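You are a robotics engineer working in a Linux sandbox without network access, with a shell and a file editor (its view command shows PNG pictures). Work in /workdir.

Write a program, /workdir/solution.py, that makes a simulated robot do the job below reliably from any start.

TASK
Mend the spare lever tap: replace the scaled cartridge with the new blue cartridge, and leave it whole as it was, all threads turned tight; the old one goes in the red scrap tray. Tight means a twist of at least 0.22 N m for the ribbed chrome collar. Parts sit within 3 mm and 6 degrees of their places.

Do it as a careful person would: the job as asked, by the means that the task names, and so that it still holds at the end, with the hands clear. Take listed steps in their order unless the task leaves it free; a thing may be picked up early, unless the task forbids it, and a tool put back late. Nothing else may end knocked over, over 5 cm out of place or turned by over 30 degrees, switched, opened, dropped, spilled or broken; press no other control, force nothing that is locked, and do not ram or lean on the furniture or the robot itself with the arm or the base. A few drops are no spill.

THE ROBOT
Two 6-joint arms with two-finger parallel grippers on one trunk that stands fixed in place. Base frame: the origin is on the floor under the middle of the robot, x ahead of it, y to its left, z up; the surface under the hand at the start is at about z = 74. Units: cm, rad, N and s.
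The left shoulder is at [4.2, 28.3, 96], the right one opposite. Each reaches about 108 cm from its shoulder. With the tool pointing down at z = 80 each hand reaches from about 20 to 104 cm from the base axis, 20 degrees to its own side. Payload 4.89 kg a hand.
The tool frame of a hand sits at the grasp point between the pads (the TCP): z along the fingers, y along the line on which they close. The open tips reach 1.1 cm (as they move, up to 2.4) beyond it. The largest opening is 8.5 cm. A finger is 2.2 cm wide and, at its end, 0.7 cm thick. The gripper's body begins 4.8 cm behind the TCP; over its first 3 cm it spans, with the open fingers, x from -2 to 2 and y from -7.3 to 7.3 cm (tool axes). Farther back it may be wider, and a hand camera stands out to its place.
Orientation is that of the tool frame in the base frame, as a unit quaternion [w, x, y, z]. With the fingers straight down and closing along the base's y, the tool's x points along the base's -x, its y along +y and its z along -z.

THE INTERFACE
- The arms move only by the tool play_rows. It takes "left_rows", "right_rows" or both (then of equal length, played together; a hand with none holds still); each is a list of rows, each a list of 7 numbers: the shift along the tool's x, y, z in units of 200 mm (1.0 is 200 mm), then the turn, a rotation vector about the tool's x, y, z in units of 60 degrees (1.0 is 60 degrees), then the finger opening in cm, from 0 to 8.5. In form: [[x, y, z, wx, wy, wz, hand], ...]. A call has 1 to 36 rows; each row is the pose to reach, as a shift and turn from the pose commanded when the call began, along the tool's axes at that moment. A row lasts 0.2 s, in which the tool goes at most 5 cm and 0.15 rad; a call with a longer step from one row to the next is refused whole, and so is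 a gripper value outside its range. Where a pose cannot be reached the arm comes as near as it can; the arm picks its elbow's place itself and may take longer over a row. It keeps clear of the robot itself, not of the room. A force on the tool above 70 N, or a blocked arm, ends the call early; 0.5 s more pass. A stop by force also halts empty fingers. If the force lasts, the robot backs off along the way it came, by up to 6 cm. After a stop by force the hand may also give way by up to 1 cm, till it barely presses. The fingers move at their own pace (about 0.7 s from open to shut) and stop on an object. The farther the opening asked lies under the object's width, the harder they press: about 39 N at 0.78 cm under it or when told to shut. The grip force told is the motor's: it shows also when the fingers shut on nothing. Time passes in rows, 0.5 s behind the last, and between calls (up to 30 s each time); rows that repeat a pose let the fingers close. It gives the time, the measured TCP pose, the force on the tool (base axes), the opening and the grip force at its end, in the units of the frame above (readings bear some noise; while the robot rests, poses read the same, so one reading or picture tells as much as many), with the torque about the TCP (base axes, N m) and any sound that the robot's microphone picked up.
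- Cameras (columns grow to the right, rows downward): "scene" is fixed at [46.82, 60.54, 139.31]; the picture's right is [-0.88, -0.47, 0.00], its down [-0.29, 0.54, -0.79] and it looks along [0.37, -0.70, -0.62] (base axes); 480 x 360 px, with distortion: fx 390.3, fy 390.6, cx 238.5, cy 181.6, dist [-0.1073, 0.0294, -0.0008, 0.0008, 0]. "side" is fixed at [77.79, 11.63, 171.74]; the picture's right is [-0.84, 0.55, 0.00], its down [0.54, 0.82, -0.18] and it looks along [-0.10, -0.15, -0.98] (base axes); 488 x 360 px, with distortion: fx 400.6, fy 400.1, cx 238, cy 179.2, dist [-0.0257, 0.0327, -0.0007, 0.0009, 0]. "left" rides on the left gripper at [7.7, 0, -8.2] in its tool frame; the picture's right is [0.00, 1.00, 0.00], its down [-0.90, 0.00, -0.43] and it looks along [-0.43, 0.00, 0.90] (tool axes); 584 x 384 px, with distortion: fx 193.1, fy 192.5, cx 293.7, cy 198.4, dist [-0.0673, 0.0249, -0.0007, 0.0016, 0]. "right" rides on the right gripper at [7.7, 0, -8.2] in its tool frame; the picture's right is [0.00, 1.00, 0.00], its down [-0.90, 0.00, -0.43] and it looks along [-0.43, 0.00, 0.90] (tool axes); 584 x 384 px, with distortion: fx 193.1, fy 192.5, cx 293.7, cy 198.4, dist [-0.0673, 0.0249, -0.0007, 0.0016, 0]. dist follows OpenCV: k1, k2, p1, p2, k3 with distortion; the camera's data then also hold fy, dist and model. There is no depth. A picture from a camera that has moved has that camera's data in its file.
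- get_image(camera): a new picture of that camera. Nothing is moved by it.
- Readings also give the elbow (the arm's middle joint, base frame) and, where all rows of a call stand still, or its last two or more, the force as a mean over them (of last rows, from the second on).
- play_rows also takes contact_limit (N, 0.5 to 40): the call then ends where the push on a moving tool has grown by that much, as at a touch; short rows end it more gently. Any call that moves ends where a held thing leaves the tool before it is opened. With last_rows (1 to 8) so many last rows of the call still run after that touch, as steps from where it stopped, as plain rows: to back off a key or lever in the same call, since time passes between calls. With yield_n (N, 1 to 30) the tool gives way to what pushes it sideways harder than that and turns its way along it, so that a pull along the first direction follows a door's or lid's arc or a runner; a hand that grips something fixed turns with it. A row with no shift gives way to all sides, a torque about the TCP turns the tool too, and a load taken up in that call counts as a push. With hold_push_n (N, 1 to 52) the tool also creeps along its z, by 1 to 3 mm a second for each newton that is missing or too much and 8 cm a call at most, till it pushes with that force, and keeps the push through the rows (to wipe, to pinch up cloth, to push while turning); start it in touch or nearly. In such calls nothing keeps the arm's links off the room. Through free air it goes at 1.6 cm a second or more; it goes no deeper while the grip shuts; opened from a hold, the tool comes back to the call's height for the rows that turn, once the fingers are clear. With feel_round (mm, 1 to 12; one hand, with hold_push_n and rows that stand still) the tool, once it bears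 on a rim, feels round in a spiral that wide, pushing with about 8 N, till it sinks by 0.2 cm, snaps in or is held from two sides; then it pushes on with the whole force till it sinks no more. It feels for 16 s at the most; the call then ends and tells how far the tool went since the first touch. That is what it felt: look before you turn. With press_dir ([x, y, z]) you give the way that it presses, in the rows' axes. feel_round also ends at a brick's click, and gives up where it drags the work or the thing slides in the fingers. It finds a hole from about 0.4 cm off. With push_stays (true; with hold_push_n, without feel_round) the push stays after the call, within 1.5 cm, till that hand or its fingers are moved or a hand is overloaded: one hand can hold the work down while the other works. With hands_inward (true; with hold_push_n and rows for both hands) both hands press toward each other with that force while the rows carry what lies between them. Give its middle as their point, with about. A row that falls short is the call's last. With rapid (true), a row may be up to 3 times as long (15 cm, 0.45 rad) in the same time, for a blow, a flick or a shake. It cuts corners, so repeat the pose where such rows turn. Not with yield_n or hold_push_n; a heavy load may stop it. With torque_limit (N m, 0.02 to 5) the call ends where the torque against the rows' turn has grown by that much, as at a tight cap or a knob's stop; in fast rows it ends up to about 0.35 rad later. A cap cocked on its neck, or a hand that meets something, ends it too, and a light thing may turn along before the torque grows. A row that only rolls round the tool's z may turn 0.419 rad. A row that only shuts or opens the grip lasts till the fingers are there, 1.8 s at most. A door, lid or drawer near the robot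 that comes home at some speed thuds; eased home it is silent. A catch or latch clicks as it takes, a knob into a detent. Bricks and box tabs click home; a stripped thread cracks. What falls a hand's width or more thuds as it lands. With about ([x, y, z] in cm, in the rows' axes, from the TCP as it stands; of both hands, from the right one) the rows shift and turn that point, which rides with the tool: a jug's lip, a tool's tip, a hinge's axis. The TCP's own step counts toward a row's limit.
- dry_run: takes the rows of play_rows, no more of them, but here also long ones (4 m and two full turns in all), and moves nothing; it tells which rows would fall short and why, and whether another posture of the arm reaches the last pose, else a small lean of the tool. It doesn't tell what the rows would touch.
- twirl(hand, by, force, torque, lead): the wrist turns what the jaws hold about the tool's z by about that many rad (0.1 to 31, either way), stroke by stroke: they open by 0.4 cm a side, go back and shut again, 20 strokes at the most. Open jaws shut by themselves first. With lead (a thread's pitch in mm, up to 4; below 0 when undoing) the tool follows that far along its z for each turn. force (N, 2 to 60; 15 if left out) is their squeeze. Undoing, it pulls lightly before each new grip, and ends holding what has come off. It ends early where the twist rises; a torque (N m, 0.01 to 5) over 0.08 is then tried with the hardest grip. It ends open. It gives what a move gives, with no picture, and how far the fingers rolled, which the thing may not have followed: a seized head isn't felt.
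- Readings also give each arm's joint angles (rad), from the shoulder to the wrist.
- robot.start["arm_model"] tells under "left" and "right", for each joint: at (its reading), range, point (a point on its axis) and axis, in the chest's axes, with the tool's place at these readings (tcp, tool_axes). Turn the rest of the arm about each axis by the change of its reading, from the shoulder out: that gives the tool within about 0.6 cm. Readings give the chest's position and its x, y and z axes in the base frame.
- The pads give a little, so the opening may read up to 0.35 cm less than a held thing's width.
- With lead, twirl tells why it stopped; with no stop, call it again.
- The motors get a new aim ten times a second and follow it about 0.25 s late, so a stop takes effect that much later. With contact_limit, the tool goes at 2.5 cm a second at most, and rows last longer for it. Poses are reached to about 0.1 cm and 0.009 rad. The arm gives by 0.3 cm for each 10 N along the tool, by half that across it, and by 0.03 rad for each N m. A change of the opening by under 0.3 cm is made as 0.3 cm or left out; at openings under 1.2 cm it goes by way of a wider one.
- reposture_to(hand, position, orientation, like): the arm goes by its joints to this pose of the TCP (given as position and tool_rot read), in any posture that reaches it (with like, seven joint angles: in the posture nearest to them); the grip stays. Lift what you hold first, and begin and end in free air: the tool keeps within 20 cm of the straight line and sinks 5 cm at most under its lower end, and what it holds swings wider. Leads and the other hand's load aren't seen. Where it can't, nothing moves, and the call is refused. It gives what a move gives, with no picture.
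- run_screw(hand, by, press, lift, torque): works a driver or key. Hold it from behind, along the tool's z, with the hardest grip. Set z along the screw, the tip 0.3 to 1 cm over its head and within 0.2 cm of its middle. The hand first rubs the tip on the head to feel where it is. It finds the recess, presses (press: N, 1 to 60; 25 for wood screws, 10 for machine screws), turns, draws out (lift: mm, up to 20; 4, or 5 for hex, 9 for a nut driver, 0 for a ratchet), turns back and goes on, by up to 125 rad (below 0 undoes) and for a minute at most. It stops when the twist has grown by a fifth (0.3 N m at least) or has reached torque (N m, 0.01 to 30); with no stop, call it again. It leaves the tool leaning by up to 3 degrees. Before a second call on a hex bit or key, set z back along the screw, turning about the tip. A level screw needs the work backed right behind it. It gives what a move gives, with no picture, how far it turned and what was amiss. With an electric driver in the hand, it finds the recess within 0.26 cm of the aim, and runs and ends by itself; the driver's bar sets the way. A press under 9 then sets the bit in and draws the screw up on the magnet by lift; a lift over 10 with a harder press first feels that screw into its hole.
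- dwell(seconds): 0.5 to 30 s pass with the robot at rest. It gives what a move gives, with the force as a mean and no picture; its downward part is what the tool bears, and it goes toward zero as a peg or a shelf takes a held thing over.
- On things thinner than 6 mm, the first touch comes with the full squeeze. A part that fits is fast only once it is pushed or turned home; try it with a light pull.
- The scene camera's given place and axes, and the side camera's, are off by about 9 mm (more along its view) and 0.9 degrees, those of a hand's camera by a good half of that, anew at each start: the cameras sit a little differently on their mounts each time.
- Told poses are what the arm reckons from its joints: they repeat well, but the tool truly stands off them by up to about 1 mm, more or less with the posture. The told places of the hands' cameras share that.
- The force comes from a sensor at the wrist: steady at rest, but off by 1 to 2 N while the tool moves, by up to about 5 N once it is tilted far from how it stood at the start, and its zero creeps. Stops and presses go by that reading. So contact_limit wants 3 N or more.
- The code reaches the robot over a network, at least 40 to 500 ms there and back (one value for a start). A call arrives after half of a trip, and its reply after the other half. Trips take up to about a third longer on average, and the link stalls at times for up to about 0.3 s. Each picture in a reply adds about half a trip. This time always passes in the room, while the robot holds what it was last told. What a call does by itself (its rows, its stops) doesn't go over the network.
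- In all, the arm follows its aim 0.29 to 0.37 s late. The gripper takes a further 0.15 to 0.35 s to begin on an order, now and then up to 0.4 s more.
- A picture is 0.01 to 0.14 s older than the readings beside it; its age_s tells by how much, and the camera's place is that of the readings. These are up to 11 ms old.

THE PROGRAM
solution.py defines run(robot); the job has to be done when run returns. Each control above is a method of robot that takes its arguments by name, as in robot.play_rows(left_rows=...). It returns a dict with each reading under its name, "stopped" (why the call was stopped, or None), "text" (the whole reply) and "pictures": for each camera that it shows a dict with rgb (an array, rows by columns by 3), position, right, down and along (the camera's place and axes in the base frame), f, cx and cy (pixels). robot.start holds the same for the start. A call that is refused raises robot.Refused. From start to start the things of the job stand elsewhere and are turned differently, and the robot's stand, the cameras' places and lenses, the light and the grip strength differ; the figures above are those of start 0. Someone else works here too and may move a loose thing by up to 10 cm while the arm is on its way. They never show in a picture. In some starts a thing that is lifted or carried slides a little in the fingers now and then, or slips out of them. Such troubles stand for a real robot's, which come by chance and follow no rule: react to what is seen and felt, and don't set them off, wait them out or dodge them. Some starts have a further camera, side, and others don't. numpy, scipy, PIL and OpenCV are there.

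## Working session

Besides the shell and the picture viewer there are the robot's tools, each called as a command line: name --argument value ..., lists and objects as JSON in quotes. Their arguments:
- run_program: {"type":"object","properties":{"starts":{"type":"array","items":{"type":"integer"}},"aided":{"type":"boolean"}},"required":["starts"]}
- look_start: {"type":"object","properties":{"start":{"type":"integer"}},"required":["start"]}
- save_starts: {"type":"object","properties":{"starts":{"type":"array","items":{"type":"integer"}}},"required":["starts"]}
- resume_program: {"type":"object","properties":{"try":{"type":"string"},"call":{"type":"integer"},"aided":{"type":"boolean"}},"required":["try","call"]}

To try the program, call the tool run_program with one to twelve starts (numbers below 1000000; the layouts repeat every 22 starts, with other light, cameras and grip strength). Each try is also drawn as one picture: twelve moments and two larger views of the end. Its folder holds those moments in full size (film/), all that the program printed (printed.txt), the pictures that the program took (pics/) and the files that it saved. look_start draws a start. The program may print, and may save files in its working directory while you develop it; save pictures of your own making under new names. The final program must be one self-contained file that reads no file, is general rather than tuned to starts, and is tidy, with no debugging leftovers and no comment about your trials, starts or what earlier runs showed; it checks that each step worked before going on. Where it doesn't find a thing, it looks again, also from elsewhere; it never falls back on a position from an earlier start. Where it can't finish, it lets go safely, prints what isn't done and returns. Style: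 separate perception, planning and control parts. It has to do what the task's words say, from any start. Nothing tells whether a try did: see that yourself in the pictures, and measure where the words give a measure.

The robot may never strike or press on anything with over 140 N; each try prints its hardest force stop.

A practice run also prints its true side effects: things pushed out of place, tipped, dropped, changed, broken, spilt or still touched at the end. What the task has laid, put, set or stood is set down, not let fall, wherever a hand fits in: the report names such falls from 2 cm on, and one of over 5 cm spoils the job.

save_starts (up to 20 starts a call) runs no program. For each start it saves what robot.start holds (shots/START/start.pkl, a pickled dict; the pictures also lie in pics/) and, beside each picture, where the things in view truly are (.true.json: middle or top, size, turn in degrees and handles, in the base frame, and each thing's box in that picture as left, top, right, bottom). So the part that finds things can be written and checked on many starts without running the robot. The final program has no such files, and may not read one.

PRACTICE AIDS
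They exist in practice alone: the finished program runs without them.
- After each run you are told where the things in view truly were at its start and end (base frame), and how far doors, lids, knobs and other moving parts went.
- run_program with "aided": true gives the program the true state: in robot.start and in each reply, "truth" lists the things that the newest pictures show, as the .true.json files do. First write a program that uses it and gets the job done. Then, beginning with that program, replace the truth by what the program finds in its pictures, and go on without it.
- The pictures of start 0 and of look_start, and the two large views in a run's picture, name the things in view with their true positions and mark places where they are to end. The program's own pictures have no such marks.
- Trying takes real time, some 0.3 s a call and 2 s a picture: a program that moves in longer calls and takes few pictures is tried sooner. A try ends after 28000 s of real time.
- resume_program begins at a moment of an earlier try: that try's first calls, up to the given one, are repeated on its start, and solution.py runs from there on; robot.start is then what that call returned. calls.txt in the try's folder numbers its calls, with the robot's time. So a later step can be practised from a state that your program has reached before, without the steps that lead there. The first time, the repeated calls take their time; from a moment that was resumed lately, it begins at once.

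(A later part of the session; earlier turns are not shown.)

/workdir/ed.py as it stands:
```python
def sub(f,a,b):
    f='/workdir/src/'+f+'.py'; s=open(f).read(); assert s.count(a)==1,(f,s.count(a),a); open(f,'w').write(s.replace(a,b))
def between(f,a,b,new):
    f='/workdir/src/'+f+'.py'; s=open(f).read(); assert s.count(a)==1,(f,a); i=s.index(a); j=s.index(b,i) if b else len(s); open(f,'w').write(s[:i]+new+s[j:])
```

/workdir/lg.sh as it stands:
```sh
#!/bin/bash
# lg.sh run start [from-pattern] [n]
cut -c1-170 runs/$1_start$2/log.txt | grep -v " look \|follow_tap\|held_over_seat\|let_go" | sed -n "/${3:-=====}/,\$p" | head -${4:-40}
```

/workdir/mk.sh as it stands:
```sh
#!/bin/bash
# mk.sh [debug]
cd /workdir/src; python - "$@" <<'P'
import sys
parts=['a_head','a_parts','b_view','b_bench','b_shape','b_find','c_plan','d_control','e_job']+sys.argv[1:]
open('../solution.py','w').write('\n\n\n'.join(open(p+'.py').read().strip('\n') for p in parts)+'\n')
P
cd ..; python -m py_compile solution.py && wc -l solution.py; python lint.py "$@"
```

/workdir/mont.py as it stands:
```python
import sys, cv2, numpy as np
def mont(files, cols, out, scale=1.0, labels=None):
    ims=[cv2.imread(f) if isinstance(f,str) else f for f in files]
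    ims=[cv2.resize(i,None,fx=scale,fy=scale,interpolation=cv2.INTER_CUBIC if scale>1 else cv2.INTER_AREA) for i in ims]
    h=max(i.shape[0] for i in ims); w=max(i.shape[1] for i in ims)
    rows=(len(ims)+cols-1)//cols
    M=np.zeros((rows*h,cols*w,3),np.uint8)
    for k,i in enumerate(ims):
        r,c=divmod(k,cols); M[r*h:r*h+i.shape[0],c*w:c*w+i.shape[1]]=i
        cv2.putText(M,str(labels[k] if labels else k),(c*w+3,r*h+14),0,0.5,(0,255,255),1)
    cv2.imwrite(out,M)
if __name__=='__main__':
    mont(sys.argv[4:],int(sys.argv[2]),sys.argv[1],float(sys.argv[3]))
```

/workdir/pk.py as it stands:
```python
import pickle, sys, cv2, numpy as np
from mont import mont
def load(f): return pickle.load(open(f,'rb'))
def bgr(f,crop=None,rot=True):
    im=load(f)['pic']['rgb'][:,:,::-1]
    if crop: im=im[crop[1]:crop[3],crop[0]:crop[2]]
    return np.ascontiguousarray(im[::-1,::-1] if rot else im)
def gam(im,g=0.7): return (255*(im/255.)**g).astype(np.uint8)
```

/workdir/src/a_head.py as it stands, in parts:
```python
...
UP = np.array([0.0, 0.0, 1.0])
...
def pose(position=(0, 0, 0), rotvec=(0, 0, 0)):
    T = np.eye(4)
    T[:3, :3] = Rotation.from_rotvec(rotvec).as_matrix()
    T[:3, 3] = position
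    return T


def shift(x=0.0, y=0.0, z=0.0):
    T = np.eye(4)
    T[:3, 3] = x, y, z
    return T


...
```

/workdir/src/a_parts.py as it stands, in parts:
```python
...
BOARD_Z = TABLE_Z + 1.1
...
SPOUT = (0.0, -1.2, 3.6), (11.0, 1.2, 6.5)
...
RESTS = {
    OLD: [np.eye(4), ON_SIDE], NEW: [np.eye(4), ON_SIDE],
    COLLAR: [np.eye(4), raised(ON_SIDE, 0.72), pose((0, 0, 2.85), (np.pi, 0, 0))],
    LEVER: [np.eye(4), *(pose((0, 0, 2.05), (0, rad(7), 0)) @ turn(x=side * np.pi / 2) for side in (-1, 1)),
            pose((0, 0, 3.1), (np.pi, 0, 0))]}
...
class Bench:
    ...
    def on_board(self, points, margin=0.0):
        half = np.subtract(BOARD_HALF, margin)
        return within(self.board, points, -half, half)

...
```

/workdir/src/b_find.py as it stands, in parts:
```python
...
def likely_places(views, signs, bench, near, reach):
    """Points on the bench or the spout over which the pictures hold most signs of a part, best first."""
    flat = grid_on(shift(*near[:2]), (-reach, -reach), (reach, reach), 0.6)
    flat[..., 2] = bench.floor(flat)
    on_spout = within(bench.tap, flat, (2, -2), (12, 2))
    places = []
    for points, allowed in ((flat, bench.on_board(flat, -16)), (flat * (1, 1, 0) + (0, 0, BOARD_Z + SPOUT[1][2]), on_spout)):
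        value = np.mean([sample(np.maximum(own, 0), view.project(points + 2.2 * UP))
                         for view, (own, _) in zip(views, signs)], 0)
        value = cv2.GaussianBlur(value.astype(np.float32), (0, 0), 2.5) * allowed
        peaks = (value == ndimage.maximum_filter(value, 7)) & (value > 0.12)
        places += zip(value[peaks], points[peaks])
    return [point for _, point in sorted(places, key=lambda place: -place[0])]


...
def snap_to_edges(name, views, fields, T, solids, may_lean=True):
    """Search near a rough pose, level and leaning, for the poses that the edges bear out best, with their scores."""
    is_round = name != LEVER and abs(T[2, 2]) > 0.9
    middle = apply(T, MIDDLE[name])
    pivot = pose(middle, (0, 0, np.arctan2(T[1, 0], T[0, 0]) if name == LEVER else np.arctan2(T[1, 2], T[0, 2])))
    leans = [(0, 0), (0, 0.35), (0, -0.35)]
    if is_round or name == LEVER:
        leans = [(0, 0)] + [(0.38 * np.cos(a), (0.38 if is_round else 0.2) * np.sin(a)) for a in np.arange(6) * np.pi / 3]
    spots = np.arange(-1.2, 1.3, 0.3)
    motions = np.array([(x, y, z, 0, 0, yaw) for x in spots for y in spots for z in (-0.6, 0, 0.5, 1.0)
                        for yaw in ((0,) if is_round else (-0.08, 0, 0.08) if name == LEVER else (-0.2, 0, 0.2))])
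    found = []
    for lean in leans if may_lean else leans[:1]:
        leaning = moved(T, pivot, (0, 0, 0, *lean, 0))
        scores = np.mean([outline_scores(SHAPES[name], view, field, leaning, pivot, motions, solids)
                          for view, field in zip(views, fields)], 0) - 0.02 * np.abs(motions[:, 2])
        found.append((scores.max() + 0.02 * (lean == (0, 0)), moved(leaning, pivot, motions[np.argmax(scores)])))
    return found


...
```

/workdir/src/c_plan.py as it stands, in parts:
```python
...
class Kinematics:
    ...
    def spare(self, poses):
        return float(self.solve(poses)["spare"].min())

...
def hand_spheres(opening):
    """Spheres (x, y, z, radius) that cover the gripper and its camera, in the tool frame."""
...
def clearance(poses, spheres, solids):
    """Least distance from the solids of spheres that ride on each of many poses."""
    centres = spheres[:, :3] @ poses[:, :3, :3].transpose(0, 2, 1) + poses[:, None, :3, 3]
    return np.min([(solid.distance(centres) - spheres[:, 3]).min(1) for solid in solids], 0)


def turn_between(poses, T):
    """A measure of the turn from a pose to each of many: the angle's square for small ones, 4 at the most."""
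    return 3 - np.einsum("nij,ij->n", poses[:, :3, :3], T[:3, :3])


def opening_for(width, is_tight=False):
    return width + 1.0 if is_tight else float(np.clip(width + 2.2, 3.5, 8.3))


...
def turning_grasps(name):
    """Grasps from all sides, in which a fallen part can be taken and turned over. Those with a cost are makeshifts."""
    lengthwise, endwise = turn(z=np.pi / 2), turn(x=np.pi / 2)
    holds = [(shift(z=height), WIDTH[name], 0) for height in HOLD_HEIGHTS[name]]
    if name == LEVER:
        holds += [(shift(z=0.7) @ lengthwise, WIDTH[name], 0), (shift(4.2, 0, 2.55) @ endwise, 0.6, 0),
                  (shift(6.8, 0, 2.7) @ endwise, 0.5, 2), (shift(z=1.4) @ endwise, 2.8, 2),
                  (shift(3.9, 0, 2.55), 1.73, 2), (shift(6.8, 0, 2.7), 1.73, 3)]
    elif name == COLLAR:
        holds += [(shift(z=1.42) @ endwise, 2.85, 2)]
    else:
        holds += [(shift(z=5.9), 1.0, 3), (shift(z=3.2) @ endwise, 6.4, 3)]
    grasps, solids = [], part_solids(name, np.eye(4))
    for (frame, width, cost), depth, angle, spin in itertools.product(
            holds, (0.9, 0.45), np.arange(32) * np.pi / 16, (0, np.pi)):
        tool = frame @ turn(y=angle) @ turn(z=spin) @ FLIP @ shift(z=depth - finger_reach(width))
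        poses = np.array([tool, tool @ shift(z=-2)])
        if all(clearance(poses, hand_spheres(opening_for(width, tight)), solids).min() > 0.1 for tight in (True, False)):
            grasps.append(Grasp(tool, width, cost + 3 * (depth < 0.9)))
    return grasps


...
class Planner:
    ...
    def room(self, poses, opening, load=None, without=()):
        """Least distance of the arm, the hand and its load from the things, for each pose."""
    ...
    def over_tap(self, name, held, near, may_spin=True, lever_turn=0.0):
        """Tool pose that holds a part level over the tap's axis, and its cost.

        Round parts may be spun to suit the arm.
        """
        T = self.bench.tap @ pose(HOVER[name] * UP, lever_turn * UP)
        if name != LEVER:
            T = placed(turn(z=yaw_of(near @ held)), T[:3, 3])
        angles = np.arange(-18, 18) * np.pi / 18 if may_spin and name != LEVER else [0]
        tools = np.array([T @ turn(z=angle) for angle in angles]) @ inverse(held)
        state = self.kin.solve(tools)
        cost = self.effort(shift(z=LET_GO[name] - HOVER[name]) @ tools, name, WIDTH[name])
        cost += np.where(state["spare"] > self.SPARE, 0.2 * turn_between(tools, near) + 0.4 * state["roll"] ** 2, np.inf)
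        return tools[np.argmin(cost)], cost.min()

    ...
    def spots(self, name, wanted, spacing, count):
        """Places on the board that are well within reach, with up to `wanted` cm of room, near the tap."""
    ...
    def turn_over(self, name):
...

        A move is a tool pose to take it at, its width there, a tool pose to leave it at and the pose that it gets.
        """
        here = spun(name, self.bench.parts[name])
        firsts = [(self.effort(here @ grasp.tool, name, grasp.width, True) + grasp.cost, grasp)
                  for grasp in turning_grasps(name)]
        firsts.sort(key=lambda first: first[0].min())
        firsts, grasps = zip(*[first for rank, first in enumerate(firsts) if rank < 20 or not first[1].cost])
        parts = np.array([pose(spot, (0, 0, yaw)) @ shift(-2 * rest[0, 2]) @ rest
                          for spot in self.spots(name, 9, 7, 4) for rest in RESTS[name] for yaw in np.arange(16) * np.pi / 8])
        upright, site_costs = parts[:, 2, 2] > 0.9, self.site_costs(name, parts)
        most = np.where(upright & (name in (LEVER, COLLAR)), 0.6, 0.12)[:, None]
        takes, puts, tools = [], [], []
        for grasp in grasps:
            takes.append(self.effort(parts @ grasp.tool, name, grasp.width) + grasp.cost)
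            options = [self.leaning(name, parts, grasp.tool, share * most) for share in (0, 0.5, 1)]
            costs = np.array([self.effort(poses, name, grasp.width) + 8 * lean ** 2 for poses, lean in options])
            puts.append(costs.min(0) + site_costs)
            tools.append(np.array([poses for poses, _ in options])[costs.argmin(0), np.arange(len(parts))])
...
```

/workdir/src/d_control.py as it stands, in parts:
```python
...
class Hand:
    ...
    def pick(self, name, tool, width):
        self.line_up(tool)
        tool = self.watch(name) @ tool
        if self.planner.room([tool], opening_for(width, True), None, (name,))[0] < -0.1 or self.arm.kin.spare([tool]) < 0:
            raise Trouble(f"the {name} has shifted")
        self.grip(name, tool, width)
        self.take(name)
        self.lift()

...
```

```bash
cd /workdir && python - <<'P'
from ed import *
sub('b_find','''    places = []
    for points, allowed in ((flat, bench.on_board(flat, -16)), (flat * (1, 1, 0) + (0, 0, BOARD_Z + SPOUT[1][2]), on_spout)):
''','''    high, places = flat * (1, 1, 0) + (BOARD_Z + SPOUT[1][2]) * UP, []
    for points, allowed in ((flat, bench.on_board(flat, -16)), (high, on_spout)):
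''')
sub('b_find','''        leans = [(0, 0)] + [(0.38 * np.cos(a), (0.38 if is_round else 0.2) * np.sin(a)) for a in np.arange(6) * np.pi / 3]
''','''        pitch = 0.38 if is_round else 0.2
        leans = [(0, 0)] + [(0.38 * np.cos(a), pitch * np.sin(a)) for a in np.arange(6) * np.pi / 3]
''')
sub('c_plan','''        if all(clearance(poses, hand_spheres(opening_for(width, tight)), solids).min() > 0.1 for tight in (True, False)):
''','''        openings = opening_for(width, True), opening_for(width)
        if all(clearance(poses, hand_spheres(opening), solids).min() > 0.1 for opening in openings):
''')
sub('c_plan','''        cost += np.where(state["spare"] > self.SPARE, 0.2 * turn_between(tools, near) + 0.4 * state["roll"] ** 2, np.inf)
''','''        cost += 0.2 * turn_between(tools, near) + 0.4 * state["roll"] ** 2
        cost[state["spare"] <= self.SPARE] = np.inf
''')
sub('c_plan','''        parts = np.array([pose(spot, (0, 0, yaw)) @ shift(-2 * rest[0, 2]) @ rest
                          for spot in self.spots(name, 9, 7, 4) for rest in RESTS[name] for yaw in np.arange(16) * np.pi / 8])
''','''        parts = np.array([pose(spot, (0, 0, yaw)) @ shift(-2 * rest[0, 2]) @ rest for spot in self.spots(name, 9, 7, 4)
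                          for rest in RESTS[name] for yaw in np.arange(16) * np.pi / 8])
''')
sub('d_control','''        if self.planner.room([tool], opening_for(width, True), None, (name,))[0] < -0.1 or self.arm.kin.spare([tool]) < 0:
''','''        room = self.planner.room([tool], opening_for(width, True), None, (name,))[0]
        if room < -0.1 or self.arm.kin.spare([tool]) < 0:
''')
P
./mk.sh; cat lib.py | head -20; export OMP_NUM_THREADS=1; (python t8.py > o0.txt 2>&1 &) ; timeout 560 python mc.py 0 > o1.txt 2>&1; cat o0.txt o1.txt
```

```text
2418 solution.py
import glob, os, pickle, time
for _f in ['a_head','a_parts']+sorted(os.path.basename(f)[:-3] for f in glob.glob('/workdir/src/b_*.py') if 'b_view' not in f and 0)+['b_view']+[x for x in ['b_bench','b_shape','b_find'] if os.path.exists(f'/workdir/src/{x}.py')]+['c_plan']:
    exec(compile(open(f'/workdir/src/{_f}.py').read(),f'/workdir/src/{_f}.py','exec'))
from mont import mont
from pk import load, bgr, gam
np.set_printoptions(suppress=True,precision=3,linewidth=200)
S18=[0,1,2,3,4,5,6,7,8,9,10,16]
def files(s,tag,run='018'): return sorted(glob.glob(f'/workdir/runs/{run}_start{s}/*_{tag}.pkl'))
def true_tap(d):
    c=d['truth']['ribbed chrome collar']; return pose((*c['centre'][:2],75.1),(0,0,rad(c['yaw']-90)))
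lever 610
  none 2 1 [-8.6  5.3  2. ] hd 61 d 0.12 tapx 82
  none 4 3 [-4.5 -0.8  3. ] hd -38 d 0.12 tapx 86
  none 4 3 [-4.4 -0.6  3. ] hd 147 d 0.08 tapx 86
  none 6 1 [ 0.8 -6.2  3.5] hd -147 d 0.31 tapx 86
  none 6 3 [ 2. -4.  3.] hd 65 d 0.08 tapx 86
  none 6 2 [-6.8  0.9  2. ] hd 46 d -0.04 tapx 86
  none 6 3 [-7.4 -3.8  1.5] hd -57 d 0.06 tapx 86
  none 6 1 [ 1.2 -8.2  2. ] hd 25 d -0.04 tapx 86
  none 8 2 [-4.7  3.5  3.5] hd 16 d 0.09 tapx 82
  none 8 3 [ -5.8 -11.    1.5] hd -148 d 0.07 tapx 82
  none 10 2 [ 1.7 -3.7  3.5] hd 11 d 0.04 tapx 76
  none 12 1 [-6.4 -2.7  2. ] hd -102 d 0.03 tapx 82
  none 14 0 [ -9.  -17.2   1.5] hd -41 d 0.10 tapx 82
  none 16 1 [1.5 3.7 3.5] hd -29 d 0.04 tapx 74
  none 20 1 [4.7 3.6 3.5] hd -28 d 0.05 tapx 82
lever ok 0.83 makeshift 0.24
collar 384
  none 0 1 [ 3.4 -3.5  3.9] hd 153 d -0.09 tapx 76
collar ok 0.99 makeshift 0.10
new cartridge 432
new cartridge ok 1.00 makeshift 0.12
```

```bash
cd /workdir && export OMP_NUM_THREADS=1; sleep 20; cat o0.txt; mkdir -p /tmp/o && sed 's#/workdir/src/#/workdir/old/src_024/#g' lib.py > /tmp/o/lib.py && cp t8.py mc.py mont.py pk.py /tmp/o/ && (cd /workdir && PYTHONPATH=/tmp/o timeout 500 python /tmp/o/mc.py 0)
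```

```text
Traceback (most recent call last):
  File "/tmp/o/mc.py", line 1, in <module>
    from t8 import *
  File "/tmp/o/t8.py", line 1, in <module>
    from lib import *
  File "/tmp/o/lib.py", line 3, in <module>
    exec(compile(open(f'/workdir/old/src_024/{_f}.py').read(),f'/workdir/old/src_024/{_f}.py','exec'))
    ~~~~^^^^^^^^^^^^^^^^^^^^^^^^^^^^^^^^^^^^^^^^^^^^^^^^^^^^^^^^^^^^^^^^^^^^^^^^^^^^^^^^^^^^^^^^^^^^^^
  File "/workdir/old/src_024/a_head.py", line 10, in <module>
    import cv2
ModuleNotFoundError: No module named 'cv2'
```

```bash
cd /workdir && export OMP_NUM_THREADS=1; echo $PYTHONPATH; timeout 500 python /tmp/o/mc.py 0; cat o0.txt; ps aux | grep python | head
```

```text
lever 610
  none 2 1 [-8.6  5.3  2. ] hd 61 d 0.12 tapx 82
  none 4 3 [-4.5 -0.8  3. ] hd -38 d 0.12 tapx 86
  none 4 3 [-4.4 -0.6  3. ] hd 147 d 0.08 tapx 86
  none 6 1 [ 0.8 -6.2  3.5] hd -147 d 0.31 tapx 86
  none 6 3 [ 2. -4.  3.] hd 65 d 0.08 tapx 86
  none 6 2 [-6.8  0.9  2. ] hd 46 d -0.04 tapx 86
  none 6 3 [-7.4 -3.8  1.5] hd -57 d 0.06 tapx 86
  none 8 2 [-4.7  3.5  3.5] hd 16 d 0.09 tapx 82
  none 8 3 [ -5.8 -11.    1.5] hd -148 d 0.07 tapx 82
  none 10 2 [ 1.7 -3.7  3.5] hd 11 d 0.04 tapx 76
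  none 12 1 [-6.4 -2.7  2. ] hd -102 d 0.03 tapx 82
  none 14 0 [ -9.  -17.2   1.5] hd -41 d 0.10 tapx 82
  none 16 1 [1.5 3.7 3.5] hd -29 d 0.04 tapx 74
  none 20 1 [4.7 3.6 3.5] hd -28 d 0.05 tapx 82
lever ok 0.84 makeshift 0.23
collar 384
  none 0 1 [ 3.4 -3.5  3.9] hd 153 d -0.09 tapx 76
collar ok 0.99 makeshift 0.10
new cartridge 432
new cartridge ok 1.00 makeshift 0.11
agent     7464  0.0  0.0   4320  2652 ?        S    20:37   0:00 grep python
```

```bash
cd /workdir && sleep 60; cat o0.txt; ps aux | grep t8.py | head -2; ./mk.sh debug; grep -n "^INJECT" solution.py
```

```text
--- 4 [86.5 -4. ] -41.99 new [-5.1 12.7  0.1] t173
lever park [-0.5 26.   2.5] t0 yaw -15 25 [np.float64(16.7), np.float64(15.7), np.float64(12.7), np.float64(9.7), np.float64(7.2), np.float64(5.7), np.float64(4.2), np.float64(4.2), np.float64(3.7)] 0.5
   parked True
collar park [-8.5 21.   2.4] t0 yaw -30 26 [np.float64(16.6), np.float64(16.6), np.float64(14.1), np.float64(12.1), np.float64(10.6), np.float64(10.6), np.float64(8.6), np.float64(7.1), np.float64(4.1)] 1.1
   parked True
old [ 0.   0.  11.3] t20 [  0.  -19.    5.4] t20 1.5089951550591294 17 1.4
new cartridge [-5.1 13.2  3.8] t8 [ 0.  -0.  13.7] t5 0.9 14 [0.376 0.207] 1.8
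collar [-8.5 21.   2.4] t0 [ 0.   0.  16.4] t0 1.1 27 [-0.288 -0.039] 2.1
lever [-0.5 26.   2.5] t0 [ 0.   0.  16.5] t0 1.3 25 [0.244 0.29 ] 2.5
new cartridge 1 take [ 9.3 -9.7  3.1] t15 3.5 leave [ 6.4 24.9  3.2] t0 lean 15 tilt 90 57 7.7s
new cartridge 1 take [ 7.6 26.1  2.8] t45 3.5 leave [ 6.7 25.5  3.8] t38 lean 180 tilt 0 48 8.0s
collar 1 take [ 9.3 -9.5  3.3] t47 4.94 leave [ 6.6 25.4  2.7] t32 lean 165 tilt 0 61 9.5s
collar 2 take [  8.8 -11.3   2.6] t45 4.94 leave [ 6.5 26.7  3.5] t38 lean 105 tilt 90 53 8.7s
collar 2 take [ 6.5 25.2  3.5] t34 4.94 leave [ 6.7 25.4  2.7] t39 lean 180 tilt 0 25 9.0s
lever 1 take [  7.5 -10.4   3.8] t7 4.15 leave [ 6.5 26.1  2.7] t56 lean 34 tilt 0 77 13.7s
lever 3 take [  8.8 -11.5   3.4] t45 4.15 leave [-0.5 26.2  3.2] t39 lean 7 tilt 90 40 12.5s
lever 3 take [ 4.5 25.3  3.1] t7 0.6 leave [ 3.3 24.2  4.1] t56 lean 34 tilt 0 26 11.8s
--- 7 [86.5 -9. ] -41.99 new [-5.8 18.7  0.1] t173
lever park [ 4.5 23.   2.5] t0 yaw 45 21 [np.float64(16.7), np.float64(15.2), np.float64(12.2), np.float64(9.2), np.float64(6.2), np.float64(5.2), np.float64(4.2)] 0.4
   parked True
collar park [-3.5 27.   2.4] t0 yaw 15 27 [np.float64(16.6), np.float64(16.6), np.float64(14.1), np.float64(11.6), np.float64(10.1), np.float64(9.6), np.float64(10.1), np.float64(8.1), np.float64(5.1)] 0.9
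   parked True
old [ 0.   0.  11.3] t15 [ -0.  -19.    5.4] t15 1.2634573937537246 17 1.3
new cartridge [-5.8 19.2  3.8] t7 [ 0.  -0.  13.6] t0 0.9 20 [-1.079 -0.289] 1.6
collar [-3.5 27.   2.4] t0 [ 0.  -0.  16.4] t0 1.0 28 [0.19  0.164] 1.8
lever [ 4.5 23.   2.5] t0 [ 0.   0.  16.5] t0 1.1 21 [-0.83   0.234] 1.9
new cartridge 1 take [ 9.3 -9.7  3.1] t15 3.5 leave [ 6.4 24.9  3.2] t0 lean 15 tilt 90 57 7.2s
new cartridge 1 take [ 7.6 26.1  2.8] t45 3.5 leave [ 6.7 25.5  3.8] t38 lean 180 tilt 0 48 7.0s
collar 1 take [ 9.3 -9.5  3.3] t47 4.94 leave [ 6.6 25.4  2.7] t32 lean 165 tilt 0 61 8.2s
collar 2 take [  8.8 -11.3   2.6] t45 4.94 leave [ 6.5 26.7  3.5] t38 lean 105 tilt 90 53 8.1s
collar 2 take [ 6.5 25.2  3.5] t34 4.94 leave [ 6.7 25.4  2.7] t39 lean 180 tilt 0 25 8.4s
lever 1 take [  7.5 -10.4   3.8] t7 4.15 leave [ 6.5 26.1  2.7] t56 lean 34 tilt 0 77 13.3s
lever 3 take [  8.8 -11.5   3.4] t45 4.15 leave [-0.5 26.2  3.2] t39 lean 7 tilt 90 40 10.9s
lever 3 take [ 4.5 25.3  3.1] t7 0.6 leave [ 3.3 24.2  4.1] t56 lean 34 tilt 0 26 10.1s
--- 1 [76.5 -9. ] -42.0 new [-5.6 19.2  0.1] t173
lever park [-11.5   9.    2.5] t0 yaw 15 19 [np.float64(16.7), np.float64(15.2), np.float64(12.7), np.float64(10.7), np.float64(8.2), np.float64(5.2), np.float64(3.7)] 0.3
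   parked True
collar park [ 7.5 22.   2.4] t0 yaw 15 24 [np.float64(16.6), np.float64(16.1), np.float64(13.6), np.float64(11.1), np.float64(8.1), np.float64(5.6), np.float64(5.1), np.float64(4.1)] 0.7
   parked True
old [ 0.  0. 11.] t0 [  0.  -19.    5.2] t0 1.0279150376328257 17 1.3
new cartridge [-5.6 19.7  3.8] t5 [ 0.   0.  13.7] t5 0.9 18 [0.768 0.361] 1.5
collar [ 7.5 22.   2.4] t0 [ 0.   0.  16.4] t0 0.9 23 [-0.824 -0.172] 1.6
lever [-11.5   9.    2.5] t0 [ 0.  -0.  16.5] t0 0.9 19 [-0.135  0.265] 1.7
new cartridge 1 take [ 9.3 -9.7  3.1] t15 3.5 leave [ 6.4 24.8  3.2] t0 lean 15 tilt 90 61 6.7s
new cartridge 1 take [ 7.1 26.4  2.8] t45 3.5 leave [-2.7 25.5  3.8] t38 lean 7 tilt 0 45 7.1s
collar 1 take [ 9.3 -9.5  3.3] t47 4.94 leave [-2.6 25.4  2.7] t32 lean 20 tilt 0 53 8.5s
collar 2 take [  8.8 -11.3   2.6] t45 4.94 leave [ 5.9 26.5  3.5] t38 lean 105 tilt 90 53 7.4s
collar 2 take [ 6.4 25.2  3.5] t34 4.94 leave [-2.7 25.4  2.7] t39 lean 17 tilt 0 19 8.0s
lever 1 take [  6.6 -10.6   3.5] t16 2.8 leave [-3.2 23.7  3.5] t16 lean 0 tilt 90 42 12.0s
lever 1 take [-7.2 26.1  3.1] t4 0.6 leave [-6.4 26.6  3.7] t56 lean 34 tilt 0 20 10.1s
lever 3 take [  8.8 -11.5   3.4] t45 4.15 leave [-2.5 25.2  3.2] t39 lean 7 tilt 90 41 10.5s
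lever 3 take [ 2.4 26.3  3.1] t7 0.6 leave [ 1.7 24.8  4.1] t56 lean 34 tilt 0 26 10.0s
agent     7483  0.0  0.0   4320  2604 ?        S    20:39   0:00 grep t8.py
2504 solution.py
unused local look keep
unused local glide keep
unused local __getattr__ s
2471:INJECT=1
```

run_program --starts '[32,23,34,35,37,38,39,40,41,42,44,45]' --aided true

```text
start 32: the program ran to its end; ended at 583 s after 302 calls; force stops 0; side effects: none; picture: runs/025_start32/film.png
truly, at the start (base frame, cm): new blue cartridge middle [86.3, -5.1, 78.3], turned 30.0 degrees; ribbed chrome collar middle [76.5, 1.0, 84.1], turned -90.0 degrees; chrome tap lever middle [73.2, 1.0, 87.7], turned -90.0 degrees; scrap tray top [76.5, 20.0, 75.5], turned -90.0 degrees; red scrap tray middle [76.5, 20.0, 76.2], turned -90.0 degrees
truly, at the end (base frame, cm): new blue cartridge middle [76.5, 0.9, 84.4], turned -90.0 degrees; ribbed chrome collar middle [76.5, 0.9, 84.1], turned -79.0 degrees; chrome tap lever middle [73.1, 0.9, 87.7], turned -90.0 degrees; scaled cartridge middle [76.5, 21.7, 78.7], turned -162.0 degrees; scrap tray top [76.7, 21.2, 75.5], turned -91.0 degrees
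put the old cartridge in the scrap tray: test drop
Done: the new cartridge is fitted, the tap is whole and the old cartridge is in the tray.
calls 302 time 582.6 cpu 30

start 23: the program ran to its end; ended at 656 s after 308 calls; force stops 0; side effects: none; picture: runs/025_start23/film.png
truly, at the start (base frame, cm): new blue cartridge middle [82.1, -28.2, 78.3], turned -110.0 degrees; ribbed chrome collar middle [76.5, -9.0, 84.1], turned -90.0 degrees; chrome tap lever middle [73.1, -9.0, 87.7], turned -90.0 degrees; scrap tray top [76.5, 10.0, 75.5], turned -90.0 degrees; red scrap tray middle [76.5, 10.0, 76.2], turned -90.0 degrees; spare lever tap middle [73.5, -9.0, 79.3], turned -90.0 degrees
truly, at the end (base frame, cm): new blue cartridge middle [76.5, -9.0, 84.4], turned -91.0 degrees; ribbed chrome collar middle [76.5, -9.0, 84.1], turned -112.0 degrees; chrome tap lever middle [73.2, -8.9, 87.7], turned -91.0 degrees; scaled cartridge middle [76.1, 9.9, 78.7], turned -77.0 degrees; scrap tray top [76.5, 10.0, 75.5], turned -90.0 degrees
put the old cartridge in the scrap tray: test drop
screw the collar on tight: the collar was not where it had been
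Done: the new cartridge is fitted, the tap is whole and the old cartridge is in the tray.
calls 308 time 655.5 cpu 32

start 34: the program ran to its end; ended at 564 s after 278 calls; force stops 0; side effects: none; picture: runs/025_start34/film.png
truly, at the start (base frame, cm): new blue cartridge middle [86.8, -24.5, 78.3], turned -14.0 degrees; ribbed chrome collar middle [81.5, -9.0, 84.1], turned -90.0 degrees; chrome tap lever middle [78.1, -9.0, 87.7], turned -90.0 degrees; scrap tray top [81.5, 10.0, 75.5], turned -90.0 degrees; red scrap tray middle [81.5, 10.0, 76.2], turned -90.0 degrees; spare lever tap middle [78.5, -9.0, 79.3], turned -90.0 degrees
truly, at the end (base frame, cm): new blue cartridge middle [81.5, -9.0, 84.4], turned -91.0 degrees; ribbed chrome collar middle [81.5, -9.0, 84.1], turned -48.0 degrees; chrome tap lever middle [78.2, -9.0, 87.7], turned -90.0 degrees; scaled cartridge middle [80.9, 9.9, 78.7], turned -79.0 degrees; scrap tray top [81.5, 10.0, 75.5], turned -90.0 degrees
screw the collar on tight: test drop
Done: the new cartridge is fitted, the tap is whole and the old cartridge is in the tray.
calls 278 time 563.7 cpu 20

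start 35: the program ran to its end; ended at 579 s after 284 calls; force stops 0; side effects: none; picture: runs/025_start35/film.png
truly, at the start (base frame, cm): new blue cartridge middle [96.2, -8.5, 78.3], turned 143.0 degrees; ribbed chrome collar middle [86.5, -4.0, 84.1], turned -90.0 degrees; chrome tap lever middle [83.1, -4.0, 87.7], turned -90.0 degrees; scrap tray top [86.5, 15.0, 75.5], turned -90.0 degrees; red scrap tray middle [86.5, 15.0, 76.2], turned -90.0 degrees
truly, at the end (base frame, cm): new blue cartridge middle [86.5, -4.0, 84.4], turned -91.0 degrees; ribbed chrome collar middle [86.5, -4.0, 84.1], turned -107.0 degrees; chrome tap lever middle [83.2, -4.0, 87.7], turned -90.0 degrees; scaled cartridge middle [85.9, 15.0, 78.7], turned -81.0 degrees; scrap tray top [86.5, 15.0, 75.5], turned -90.0 degrees
screw the collar on tight: test drop
Done: the new cartridge is fitted, the tap is whole and the old cartridge is in the tray.
calls 284 time 578.5 cpu 20

start 37: the program ran to its end; ended at 1752 s after 586 calls; force stops 0; side effects: none; picture: runs/025_start37/film.png
truly, at the start (base frame, cm): new blue cartridge middle [92.1, -20.5, 78.3], turned 148.0 degrees; ribbed chrome collar middle [86.5, -9.0, 84.1], turned -90.0 degrees; chrome tap lever middle [83.1, -9.0, 87.7], turned -90.0 degrees; scrap tray top [86.5, 10.0, 75.5], turned -90.0 degrees; spare lever tap middle [83.5, -9.0, 79.3], turned -90.0 degrees
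truly, at the end (base frame, cm): new blue cartridge middle [92.1, -20.5, 78.3], turned 148.0 degrees; ribbed chrome collar middle [86.5, -9.0, 84.6], turned -72.0 degrees; chrome tap lever middle [79.5, -34.4, 76.6], turned -45.0 degrees; scaled cartridge middle [86.5, -9.0, 84.4], turned -90.0 degrees; scrap tray top [86.5, 10.0, 75.5], turned -90.0 degrees
unscrew the collar: test drop
unscrew the collar: the collar is nowhere to be seen
unscrew the collar: the collar is nowhere to be seen
unscrew the collar: the collar is nowhere to be seen
unscrew the collar: the collar is nowhere to be seen
unscrew the collar: the collar is nowhere to be seen
unscrew the collar: the collar is nowhere to be seen
unscrew the collar: the collar is nowhere to be seen
Not done: unscrew the collar; put the old cartridge in the scrap tray; fit the new cartridge; screw the collar on tight; fit the lever; check the result
calls 586 time 1752.3 cpu 316

start 38: the program ran to its end; ended at 727 s after 342 calls; force stops 0; side effects: none; picture: runs/025_start38/film.png
truly, at the start (base frame, cm): new blue cartridge middle [64.8, 13.2, 78.3], turned 157.0 degrees; ribbed chrome collar middle [73.5, 4.0, 84.1], turned 90.0 degrees; chrome tap lever middle [76.8, 4.0, 87.7], turned 90.0 degrees; scrap tray top [73.5, -15.0, 75.5], turned 90.0 degrees; lever tap leaflet middle [43.8, 7.2, 87.3], turned 92.0 degrees; red scrap tray middle [73.5, -15.0, 76.2], turned 90.0 degrees; spare lever tap middle [76.5, 4.0, 79.3], turned 90.0 degrees; lever tap work board middle [71.5, 4.0, 75.1], turned 90.0 degrees
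truly, at the end (base frame, cm): new blue cartridge middle [73.5, 4.0, 84.4], turned 87.0 degrees; ribbed chrome collar middle [73.5, 4.0, 84.1], turned 70.0 degrees; chrome tap lever middle [76.9, 3.9, 87.7], turned 88.0 degrees; scaled cartridge middle [73.9, -15.1, 78.7], turned 81.0 degrees; scrap tray top [73.5, -15.0, 75.5], turned 90.0 degrees
fit the lever: test drop
Done: the new cartridge is fitted, the tap is whole and the old cartridge is in the tray.
calls 342 time 726.7 cpu 66

start 39: the program ran to its end; ended at 357 s after 192 calls; force stops 0; side effects: none; picture: runs/025_start39/film.png
truly, at the start (base frame, cm): new blue cartridge middle [83.1, -35.0, 78.3], turned -31.0 degrees; ribbed chrome collar middle [76.5, -14.0, 84.1], turned -90.0 degrees; chrome tap lever middle [73.1, -14.0, 87.7], turned -90.0 degrees; scrap tray top [76.5, 5.0, 75.5], turned -90.0 degrees; red scrap tray middle [76.5, 5.0, 76.2], turned -90.0 degrees
truly, at the end (base frame, cm): new blue cartridge middle [80.6, -34.3, 78.3], turned -44.0 degrees; ribbed chrome collar middle [69.0, -36.0, 76.5], turned -50.0 degrees; chrome tap lever middle [84.6, -24.0, 76.6], turned -90.0 degrees; scaled cartridge middle [75.9, 5.1, 78.7], turned -101.0 degrees; scrap tray top [76.5, 5.0, 75.5], turned -90.0 degrees
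fit the new cartridge: test drop
fit the new cartridge: the new cartridge did not go on straight
fit the new cartridge: the new cartridge did not go on straight
fit the new cartridge: the new cartridge did not go on straight
fit the new cartridge: the new cartridge did not go on straight
fit the new cartridge: the new cartridge did not go on straight
fit the new cartridge: the new cartridge did not go on straight
fit the new cartridge: the new cartridge did not go on straight
Not done: fit the new cartridge; screw the collar on tight; fit the lever; check the result
calls 192 time 356.8 cpu 22

start 40: the program ran to its end; ended at 668 s after 339 calls; force stops 0; side effects: none; picture: runs/025_start40/film.png
truly, at the start (base frame, cm): new blue cartridge middle [79.6, -23.7, 78.3], turned -113.0 degrees; ribbed chrome collar middle [76.5, -9.0, 84.1], turned -90.0 degrees; chrome tap lever middle [73.1, -9.0, 87.7], turned -90.0 degrees; scrap tray top [76.5, 10.0, 75.5], turned -90.0 degrees; spare lever tap middle [73.5, -9.0, 79.3], turned -90.0 degrees; red scrap tray middle [76.5, 10.0, 76.2], turned -90.0 degrees
truly, at the end (base frame, cm): new blue cartridge middle [77.4, -6.5, 84.4], turned -77.0 degrees; ribbed chrome collar middle [77.4, -6.5, 84.1], turned -75.0 degrees; chrome tap lever middle [74.1, -7.3, 87.7], turned -77.0 degrees; scaled cartridge middle [75.7, 10.0, 78.7], turned -82.0 degrees; scrap tray top [76.5, 10.0, 75.5], turned -90.0 degrees
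fit the new cartridge: test drop
fit the new cartridge: the right hand met something on its way to [76.4 -9.  88.7]
fit the new cartridge: the tap was not where it had been
Done: the new cartridge is fitted, the tap is whole and the old cartridge is in the tray.
calls 339 time 667.5 cpu 25

start 41: the program ran to its end; ended at 549 s after 269 calls; force stops 0; side effects: none; picture: runs/025_start41/film.png
truly, at the start (base frame, cm): new blue cartridge middle [78.3, -5.1, 78.3], turned 42.0 degrees; ribbed chrome collar middle [76.5, 6.0, 84.1], turned -90.0 degrees; chrome tap lever middle [73.2, 6.0, 87.7], turned -90.0 degrees; scrap tray top [76.5, 25.0, 75.5], turned -90.0 degrees; red scrap tray middle [76.5, 25.0, 76.2], turned -90.0 degrees; spare lever tap middle [73.5, 6.0, 79.3], turned -90.0 degrees; lever tap work board middle [78.5, 6.0, 75.1], turned -90.0 degrees
truly, at the end (base frame, cm): new blue cartridge middle [76.5, 6.0, 84.4], turned -91.0 degrees; ribbed chrome collar middle [76.5, 6.0, 84.1], turned -84.0 degrees; chrome tap lever middle [73.1, 6.0, 87.7], turned -90.0 degrees; scaled cartridge middle [75.9, 25.1, 78.7], turned -100.0 degrees; scrap tray top [76.5, 25.0, 75.5], turned -90.0 degrees
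Done: the new cartridge is fitted, the tap is whole and the old cartridge is in the tray.
calls 269 time 548.5 cpu 20

start 42: the program ran to its end; ended at 623 s after 293 calls; force stops 0; side effects: none; picture: runs/025_start42/film.png
truly, at the start (base frame, cm): new blue cartridge middle [83.5, -20.8, 78.3], turned 43.0 degrees; ribbed chrome collar middle [81.5, -9.0, 84.1], turned -90.0 degrees; chrome tap lever middle [78.2, -9.0, 87.7], turned -90.0 degrees; scrap tray top [81.5, 10.0, 75.5], turned -90.0 degrees; red scrap tray middle [81.5, 10.0, 76.2], turned -90.0 degrees; spare lever tap middle [78.5, -9.0, 79.3], turned -90.0 degrees; lever tap work board middle [83.5, -9.0, 75.1], turned -90.0 degrees
truly, at the end (base frame, cm): new blue cartridge middle [81.5, -9.0, 84.4], turned -89.0 degrees; ribbed chrome collar middle [81.5, -9.0, 84.1], turned 136.0 degrees; chrome tap lever middle [78.1, -9.0, 87.7], turned -90.0 degrees; scaled cartridge middle [81.0, 9.9, 78.7], turned -81.0 degrees; scrap tray top [81.5, 10.0, 75.5], turned -90.0 degrees
screw the collar on tight: test drop
screw the collar on tight: the collar slipped out of the jaws
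Done: the new cartridge is fitted, the tap is whole and the old cartridge is in the tray.
calls 293 time 622.8 cpu 40

start 44: the program ran to its end; ended at 657 s after 326 calls; force stops 0; side effects: none; picture: runs/025_start44/film.png
truly, at the start (base frame, cm): new blue cartridge middle [78.9, -18.8, 78.3], turned -91.0 degrees; ribbed chrome collar middle [76.5, 1.0, 84.1], turned -90.0 degrees; chrome tap lever middle [73.2, 1.0, 87.7], turned -90.0 degrees; scrap tray top [76.5, 20.0, 75.5], turned -90.0 degrees; red scrap tray middle [76.5, 20.0, 76.2], turned -90.0 degrees; spare lever tap middle [73.5, 1.0, 79.3], turned -90.0 degrees
truly, at the end (base frame, cm): new blue cartridge middle [76.6, 0.9, 84.4], turned -92.0 degrees; ribbed chrome collar middle [76.6, 0.9, 84.1], turned -84.0 degrees; chrome tap lever middle [73.2, 0.9, 87.7], turned -90.0 degrees; scaled cartridge middle [76.0, 20.1, 78.7], turned -100.0 degrees; scrap tray top [76.5, 20.0, 75.5], turned -90.0 degrees
fit the new cartridge: test drop
Done: the new cartridge is fitted, the tap is whole and the old cartridge is in the tray.
calls 326 time 656.7 cpu 32

start 45: the program ran to its end; ended at 1807 s after 612 calls; force stops 0; side effects: none; picture: runs/025_start45/film.png
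truly, at the start (base frame, cm): new blue cartridge middle [82.1, -28.2, 78.3], turned -110.0 degrees; ribbed chrome collar middle [76.5, -9.0, 84.1], turned -90.0 degrees; chrome tap lever middle [73.1, -9.0, 87.7], turned -90.0 degrees; scrap tray top [76.5, 10.0, 75.5], turned -90.0 degrees; red scrap tray middle [76.5, 10.0, 76.2], turned -90.0 degrees; spare lever tap middle [73.5, -9.0, 79.3], turned -90.0 degrees; lever tap work board middle [78.5, -9.0, 75.1], turned -90.0 degrees
truly, at the end (base frame, cm): new blue cartridge middle [76.5, -9.0, 84.5], turned -90.0 degrees; ribbed chrome collar middle [96.0, -11.7, 76.6], turned 94.0 degrees; chrome tap lever middle [69.7, -34.4, 76.6], turned -45.0 degrees; scaled cartridge middle [75.9, 10.0, 78.7], turned -80.0 degrees; scrap tray top [76.5, 10.0, 75.5], turned -90.0 degrees
screw the collar on tight: test drop
screw the collar on tight: the collar is nowhere to be seen
screw the collar on tight: the collar lies where it cannot be gripped
screw the collar on tight: the collar is nowhere to be seen
screw the collar on tight: the collar is nowhere to be seen
screw the collar on tight: the collar is nowhere to be seen
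screw the collar on tight: the collar is nowhere to be seen
screw the collar on tight: the collar is nowhere to be seen
Not done: screw the collar on tight; fit the lever; check the result
calls 612 time 1806.6 cpu 304
```

```bash
cd /workdir; for s in 37 45; do echo "=========== $s"; ./lg.sh 025 $s INJECT 34; done
```

```text
=========== 37
[67 137s] INJECT collar [86.47 -9.01 91.49]
[70 142s] !!!!! Dropped test drop ['remove_collar', 'stow', 'park', 'set_down', 'go', 'glide'] [ 86.61 -10.    92.04]
[78 158s] find_on_tap collar -> None  1.1s
[84 170s] find_loose collar -> ([76.32 12.44 78.12] y166.3 t93.5, 0.326) ERR [-11.53  21.82  -6.57] tilt 0 yaw -162.0 3.6s
[90 190s] find_loose collar -> ([76.78 13.4  77.54] y173.9 t90.1, 0.237) ERR [-11.12  22.54  -7.06] tilt 0 yaw -162.0 5.3s
[96 210s] find_loose collar -> ([103.63  -8.14  76.47] y-177.9 t90.0, 0.224) ERR [15.73  0.81 -8.13] tilt 0 yaw -162.0 3.2s
[103 234s] find_loose collar -> ([76.98 16.6  77.58] y174.8 t90.0, 0.277) ERR [-10.91  25.73  -7.02] tilt 0 yaw -162.0 4.1s
[109 251s] find_loose collar -> ([76.22 13.22 77.26] y-174.3 t106.4, 0.400) ERR [-11.62  22.2   -7.73] tilt 0 yaw -162.0 3.3s
[115 270s] find_loose collar -> ([76.83 15.24 77.55] y173.9 t89.9, 0.208) ERR [-11.06  24.38  -7.04] tilt 0 yaw -162.0 3.7s
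[122 291s] find_loose collar -> ([ 72.42 -16.59  76.44] y10.6 t89.9, 0.194) ERR [-12.71  -7.33  -8.16] tilt 0 yaw -162.0 3.8s
[130 318s] find_loose collar -> ([77.03 19.09 76.45] y-177.8 t90.0, 0.352) ERR [-10.87  28.04  -8.15] tilt 0 yaw -162.0 4.0s
[136 337s] find_loose collar -> ([76.16 13.88 77.13] y170.5 t108.9, 0.296) ERR [-11.67  22.9   -7.92] tilt 0 yaw -162.0 4.4s
[143 361s] find_loose collar -> ([75.68 -0.09 75.97] y-179.8 t64.5, 0.241) ERR [-12.08   8.92  -8.03] tilt 0 yaw -162.0 4.1s
[149 381s] find_on_tap collar -> None  1.3s
[155 394s] find_loose collar -> ([93.27 15.75 75.11] y-6.6 t0.0, 0.289) ERR [ 6.77 24.75 -8.09] tilt 0 yaw -162.0 3.8s
[161 411s] find_loose collar -> ([104.26  -8.64  76.67] y-179.4 t99.6, 0.316) ERR [16.38  0.38 -8.17] tilt 0 yaw -162.0 3.0s
[167 432s] find_loose collar -> ([102.9   -7.52  74.02] y-9.7 t0.0, 0.078) ERR [16.4   1.48 -9.18] tilt 0 yaw -162.0 4.2s
[174 455s] find_loose collar -> ([74.86 17.52 76.44] y2.3 t89.0, 0.308) ERR [-10.24  26.54  -8.14] tilt 0 yaw -162.0 3.4s
[180 473s] find_loose collar -> ([76.7  17.35 77.55] y-179.1 t90.1, 0.219) ERR [-11.2   26.32  -7.05] tilt 0 yaw -162.0 4.2s
[186 491s] find_loose collar -> ([76.07 12.78 77.61] y-174.8 t106.8, 0.409) ERR [-11.77  21.78  -7.4 ] tilt 0 yaw -162.0 3.6s
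[192 510s] find_loose collar -> ([76.77 15.15 77.57] y173.6 t90.2, 0.199) ERR [-11.13  24.31  -7.03] tilt 0 yaw -162.0 5.5s
[199 533s] find_loose collar -> ([ 72.56 -17.68  76.45] y5.7 t90.0, 0.182) ERR [-12.55  -8.54  -8.15] tilt 0 yaw -162.0 4.0s
[207 560s] find_loose collar -> ([76.94 19.1  76.46] y-177.3 t89.9, 0.334) ERR [-10.96  28.03  -8.14] tilt 0 yaw -162.0 4.0s
[213 579s] find_loose collar -> ([76.66 17.49 77.57] y176.2 t89.9, 0.249) ERR [-11.24  26.58  -7.03] tilt 0 yaw -162.0 5.6s
[220 604s] find_loose collar -> ([101.69 -26.66  76.47] y-2.4 t90.0, 0.120) ERR [ 16.59 -17.72  -8.13] tilt 0 yaw -162.0 4.1s
[226 624s] find_on_tap collar -> None  1.3s
[232 637s] find_loose collar -> ([93.22 15.89 75.11] y0.4 t0.0, 0.256) ERR [ 6.72 24.89 -8.09] tilt 0 yaw -162.0 4.1s
[238 654s] find_loose collar -> ([101.46  -8.54  76.65] y-1.1 t75.0, 0.278) ERR [16.32  0.44 -7.59] tilt 0 yaw -162.0 3.2s
[245 678s] find_loose collar -> ([74.87 17.49 76.45] y2.8 t88.6, 0.332) ERR [-10.23  26.51  -8.12] tilt 0 yaw -162.0 3.2s
[251 697s] find_loose collar -> ([76.84 17.24 77.01] y-178.1 t91.5, 0.283) ERR [-11.06  26.25  -7.62] tilt 0 yaw -162.0 3.7s
[257 714s] find_loose collar -> ([76.11 12.96 77.41] y-174.7 t107.8, 0.421) ERR [-11.73  21.9   -7.62] tilt 0 yaw -162.0 3.3s
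[263 733s] find_loose collar -> ([76.84 15.16 77.58] y172.9 t90.0, 0.205) ERR [-11.05  24.33  -7.02] tilt 0 yaw -162.0 4.6s
[270 755s] find_loose collar -> ([ 75.38 -17.89  76.49] y178.9 t90.0, 0.205) ERR [-12.52  -8.87  -8.11] tilt 0 yaw -162.0 3.5s
[278 782s] find_loose collar -> ([76.99 19.06 76.46] y-178.1 t89.9, 0.311) ERR [-10.91  28.02  -8.14] tilt 0 yaw -162.0 3.9s
=========== 45
[160 301s] INJECT collar [ 77.87 -10.37  92.17]
[161 303s]     heard: thud
[163 307s] !!!!! Dropped test drop ['fit_collar', 'start_collar', 'hold_over_tap', 'go', 'glide'] [77.21 -9.76 92.16]
[171 324s] find_on_tap collar -> None  1.3s
[177 342s] find_loose collar -> ([67.9   8.79 77.57] y91.1 t90.0, 0.268) ERR [-28.13  21.89   0.97] tilt 128 yaw 4.0 4.0s
[183 360s] find_loose collar -> ([ 95.18 -11.77  74.  ] y-20.0 t0.0, 0.359) ERR [-0.82 -0.07 -1.2 ] tilt 128 yaw 4.0 3.8s
[189 382s] find_loose collar -> ([ 93.93 -12.69  76.86] y148.9 t179.9, 0.157) ERR [-2.07 -0.99 -1.14] tilt 128 yaw 4.0 5.4s
[195 402s] find_loose collar -> ([67.67 15.06 77.6 ] y179.0 t90.2, 0.201) ERR [-29.73  26.78   0.99] tilt 128 yaw 4.0 3.6s
[201 420s] find_loose collar -> ([66.2  11.95 77.48] y-179.8 t107.9, 0.378) ERR [-31.13  23.62   0.45] tilt 128 yaw 4.0 3.8s
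[207 440s] find_loose collar -> ([66.8  15.09 77.59] y180.0 t90.3, 0.238) ERR [-30.6   26.79   0.98] tilt 128 yaw 4.0 4.2s
[213 461s] find_loose collar -> ([ 62.44 -14.86  73.59] y-1.6 t29.3, 0.147) ERR [-32.92  -3.42  -1.79] tilt 128 yaw 4.0 2.0s
[220 485s] find_loose collar -> ([67.41 14.94 77.57] y179.0 t90.0, 0.258) ERR [-29.99  26.66   0.97] tilt 128 yaw 4.0 4.6s
[227 510s] find_loose collar -> ([ 90.97 -25.6   77.06] y-3.6 t71.2, 0.172) ERR [ -3.7  -13.91   0.91] tilt 128 yaw 4.0 4.2s
[233 531s] find_on_tap collar -> None  1.3s
[239 549s] find_loose collar -> ([80.16 14.52 78.35] y-24.0 t179.9, 0.276) ERR [-15.84  26.22   0.35] tilt 128 yaw 4.0 4.0s
[245 567s] find_loose collar -> ([ 95.   -11.79  74.  ] y-15.1 t0.0, 0.328) ERR [-1.   -0.09 -1.2 ] tilt 128 yaw 4.0 4.0s
[251 590s] find_loose collar -> ([ 95.61 -12.15  75.55] y-13.4 t26.6, 0.392) ERR [-0.98 -0.25  0.2 ] tilt 128 yaw 4.0 4.3s
[251 590s] ===== screw the collar on tight
[251 590s] fitting_grasp collar -> None  
[251 590s] turn_over collar -> None  7.6s
[251 590s] !!!!! Trouble the collar lies where it cannot be gripped ['fit_collar', 'start_collar', 'hold_over_tap', 'fetch', 'turn_over'] [ 91.64 -12.49  84.84]
[259 623s] find_loose collar -> ([ 96.   -12.13  76.47] y161.5 t90.2, 0.380) ERR [-1.33  0.01 -0.14] tilt 128 yaw 4.0 4.0s
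[265 643s] find_loose collar -> ([ 95.8  -11.91  77.23] y163.0 t85.4, 0.350) ERR [-1.58  0.03  0.74] tilt 128 yaw 4.0 5.3s
[271 663s] find_loose collar -> ([ 91.01 -12.61  78.46] y2.5 t82.4, 0.383) ERR [-3.61 -1.02  2.04] tilt 128 yaw 4.0 3.6s
[277 685s] find_loose collar -> ([ 91.36 -12.45  77.62] y2.9 t84.6, 0.320) ERR [-3.25 -0.73  1.16] tilt 128 yaw 4.0 5.4s
[283 705s] find_loose collar -> ([67.73 15.04 77.58] y176.7 t90.2, 0.220) ERR [-29.67  26.82   0.98] tilt 128 yaw 4.0 4.0s
[289 723s] find_loose collar -> ([66.21 12.   77.44] y-177.4 t107.4, 0.373) ERR [-31.12  23.64   0.42] tilt 128 yaw 4.0 3.4s
[295 742s] find_loose collar -> ([66.88 14.98 77.57] y173.8 t90.0, 0.214) ERR [-30.51  26.83   0.97] tilt 128 yaw 4.0 4.1s
[301 763s] find_loose collar -> ([ 63.67 -17.11  74.  ] y3.3 t0.0, 0.083) ERR [-32.34  -5.41  -1.2 ] tilt 128 yaw 4.0 1.8s
[308 788s] find_loose collar -> ([67.05 14.96 77.57] y178.4 t89.7, 0.230) ERR [-30.35  26.7    0.98] tilt 128 yaw 4.0 3.7s
[315 812s] find_loose collar -> ([ 94.99 -11.9   75.01] y-2.9 t5.5, 0.387) ERR [-0.9  -0.12 -0.2 ] tilt 128 yaw 4.0 4.2s
[321 832s] find_loose collar -> ([ 95.49 -12.13  75.53] y-22.5 t23.5, 0.355) ERR [-1.03 -0.23  0.21] tilt 128 yaw 4.0 5.7s
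[329 859s] find_loose collar -> ([ 95.55 -12.23  77.47] y169.9 t84.2, 0.425) ERR [-1.77 -0.1   1.01] tilt 128 yaw 4.0 4.1s
[335 880s] find_loose collar -> ([ 95.74 -11.99  77.28] y158.9 t85.2, 0.357) ERR [-1.61  0.05  0.79] tilt 128 yaw 4.0 5.4s
```

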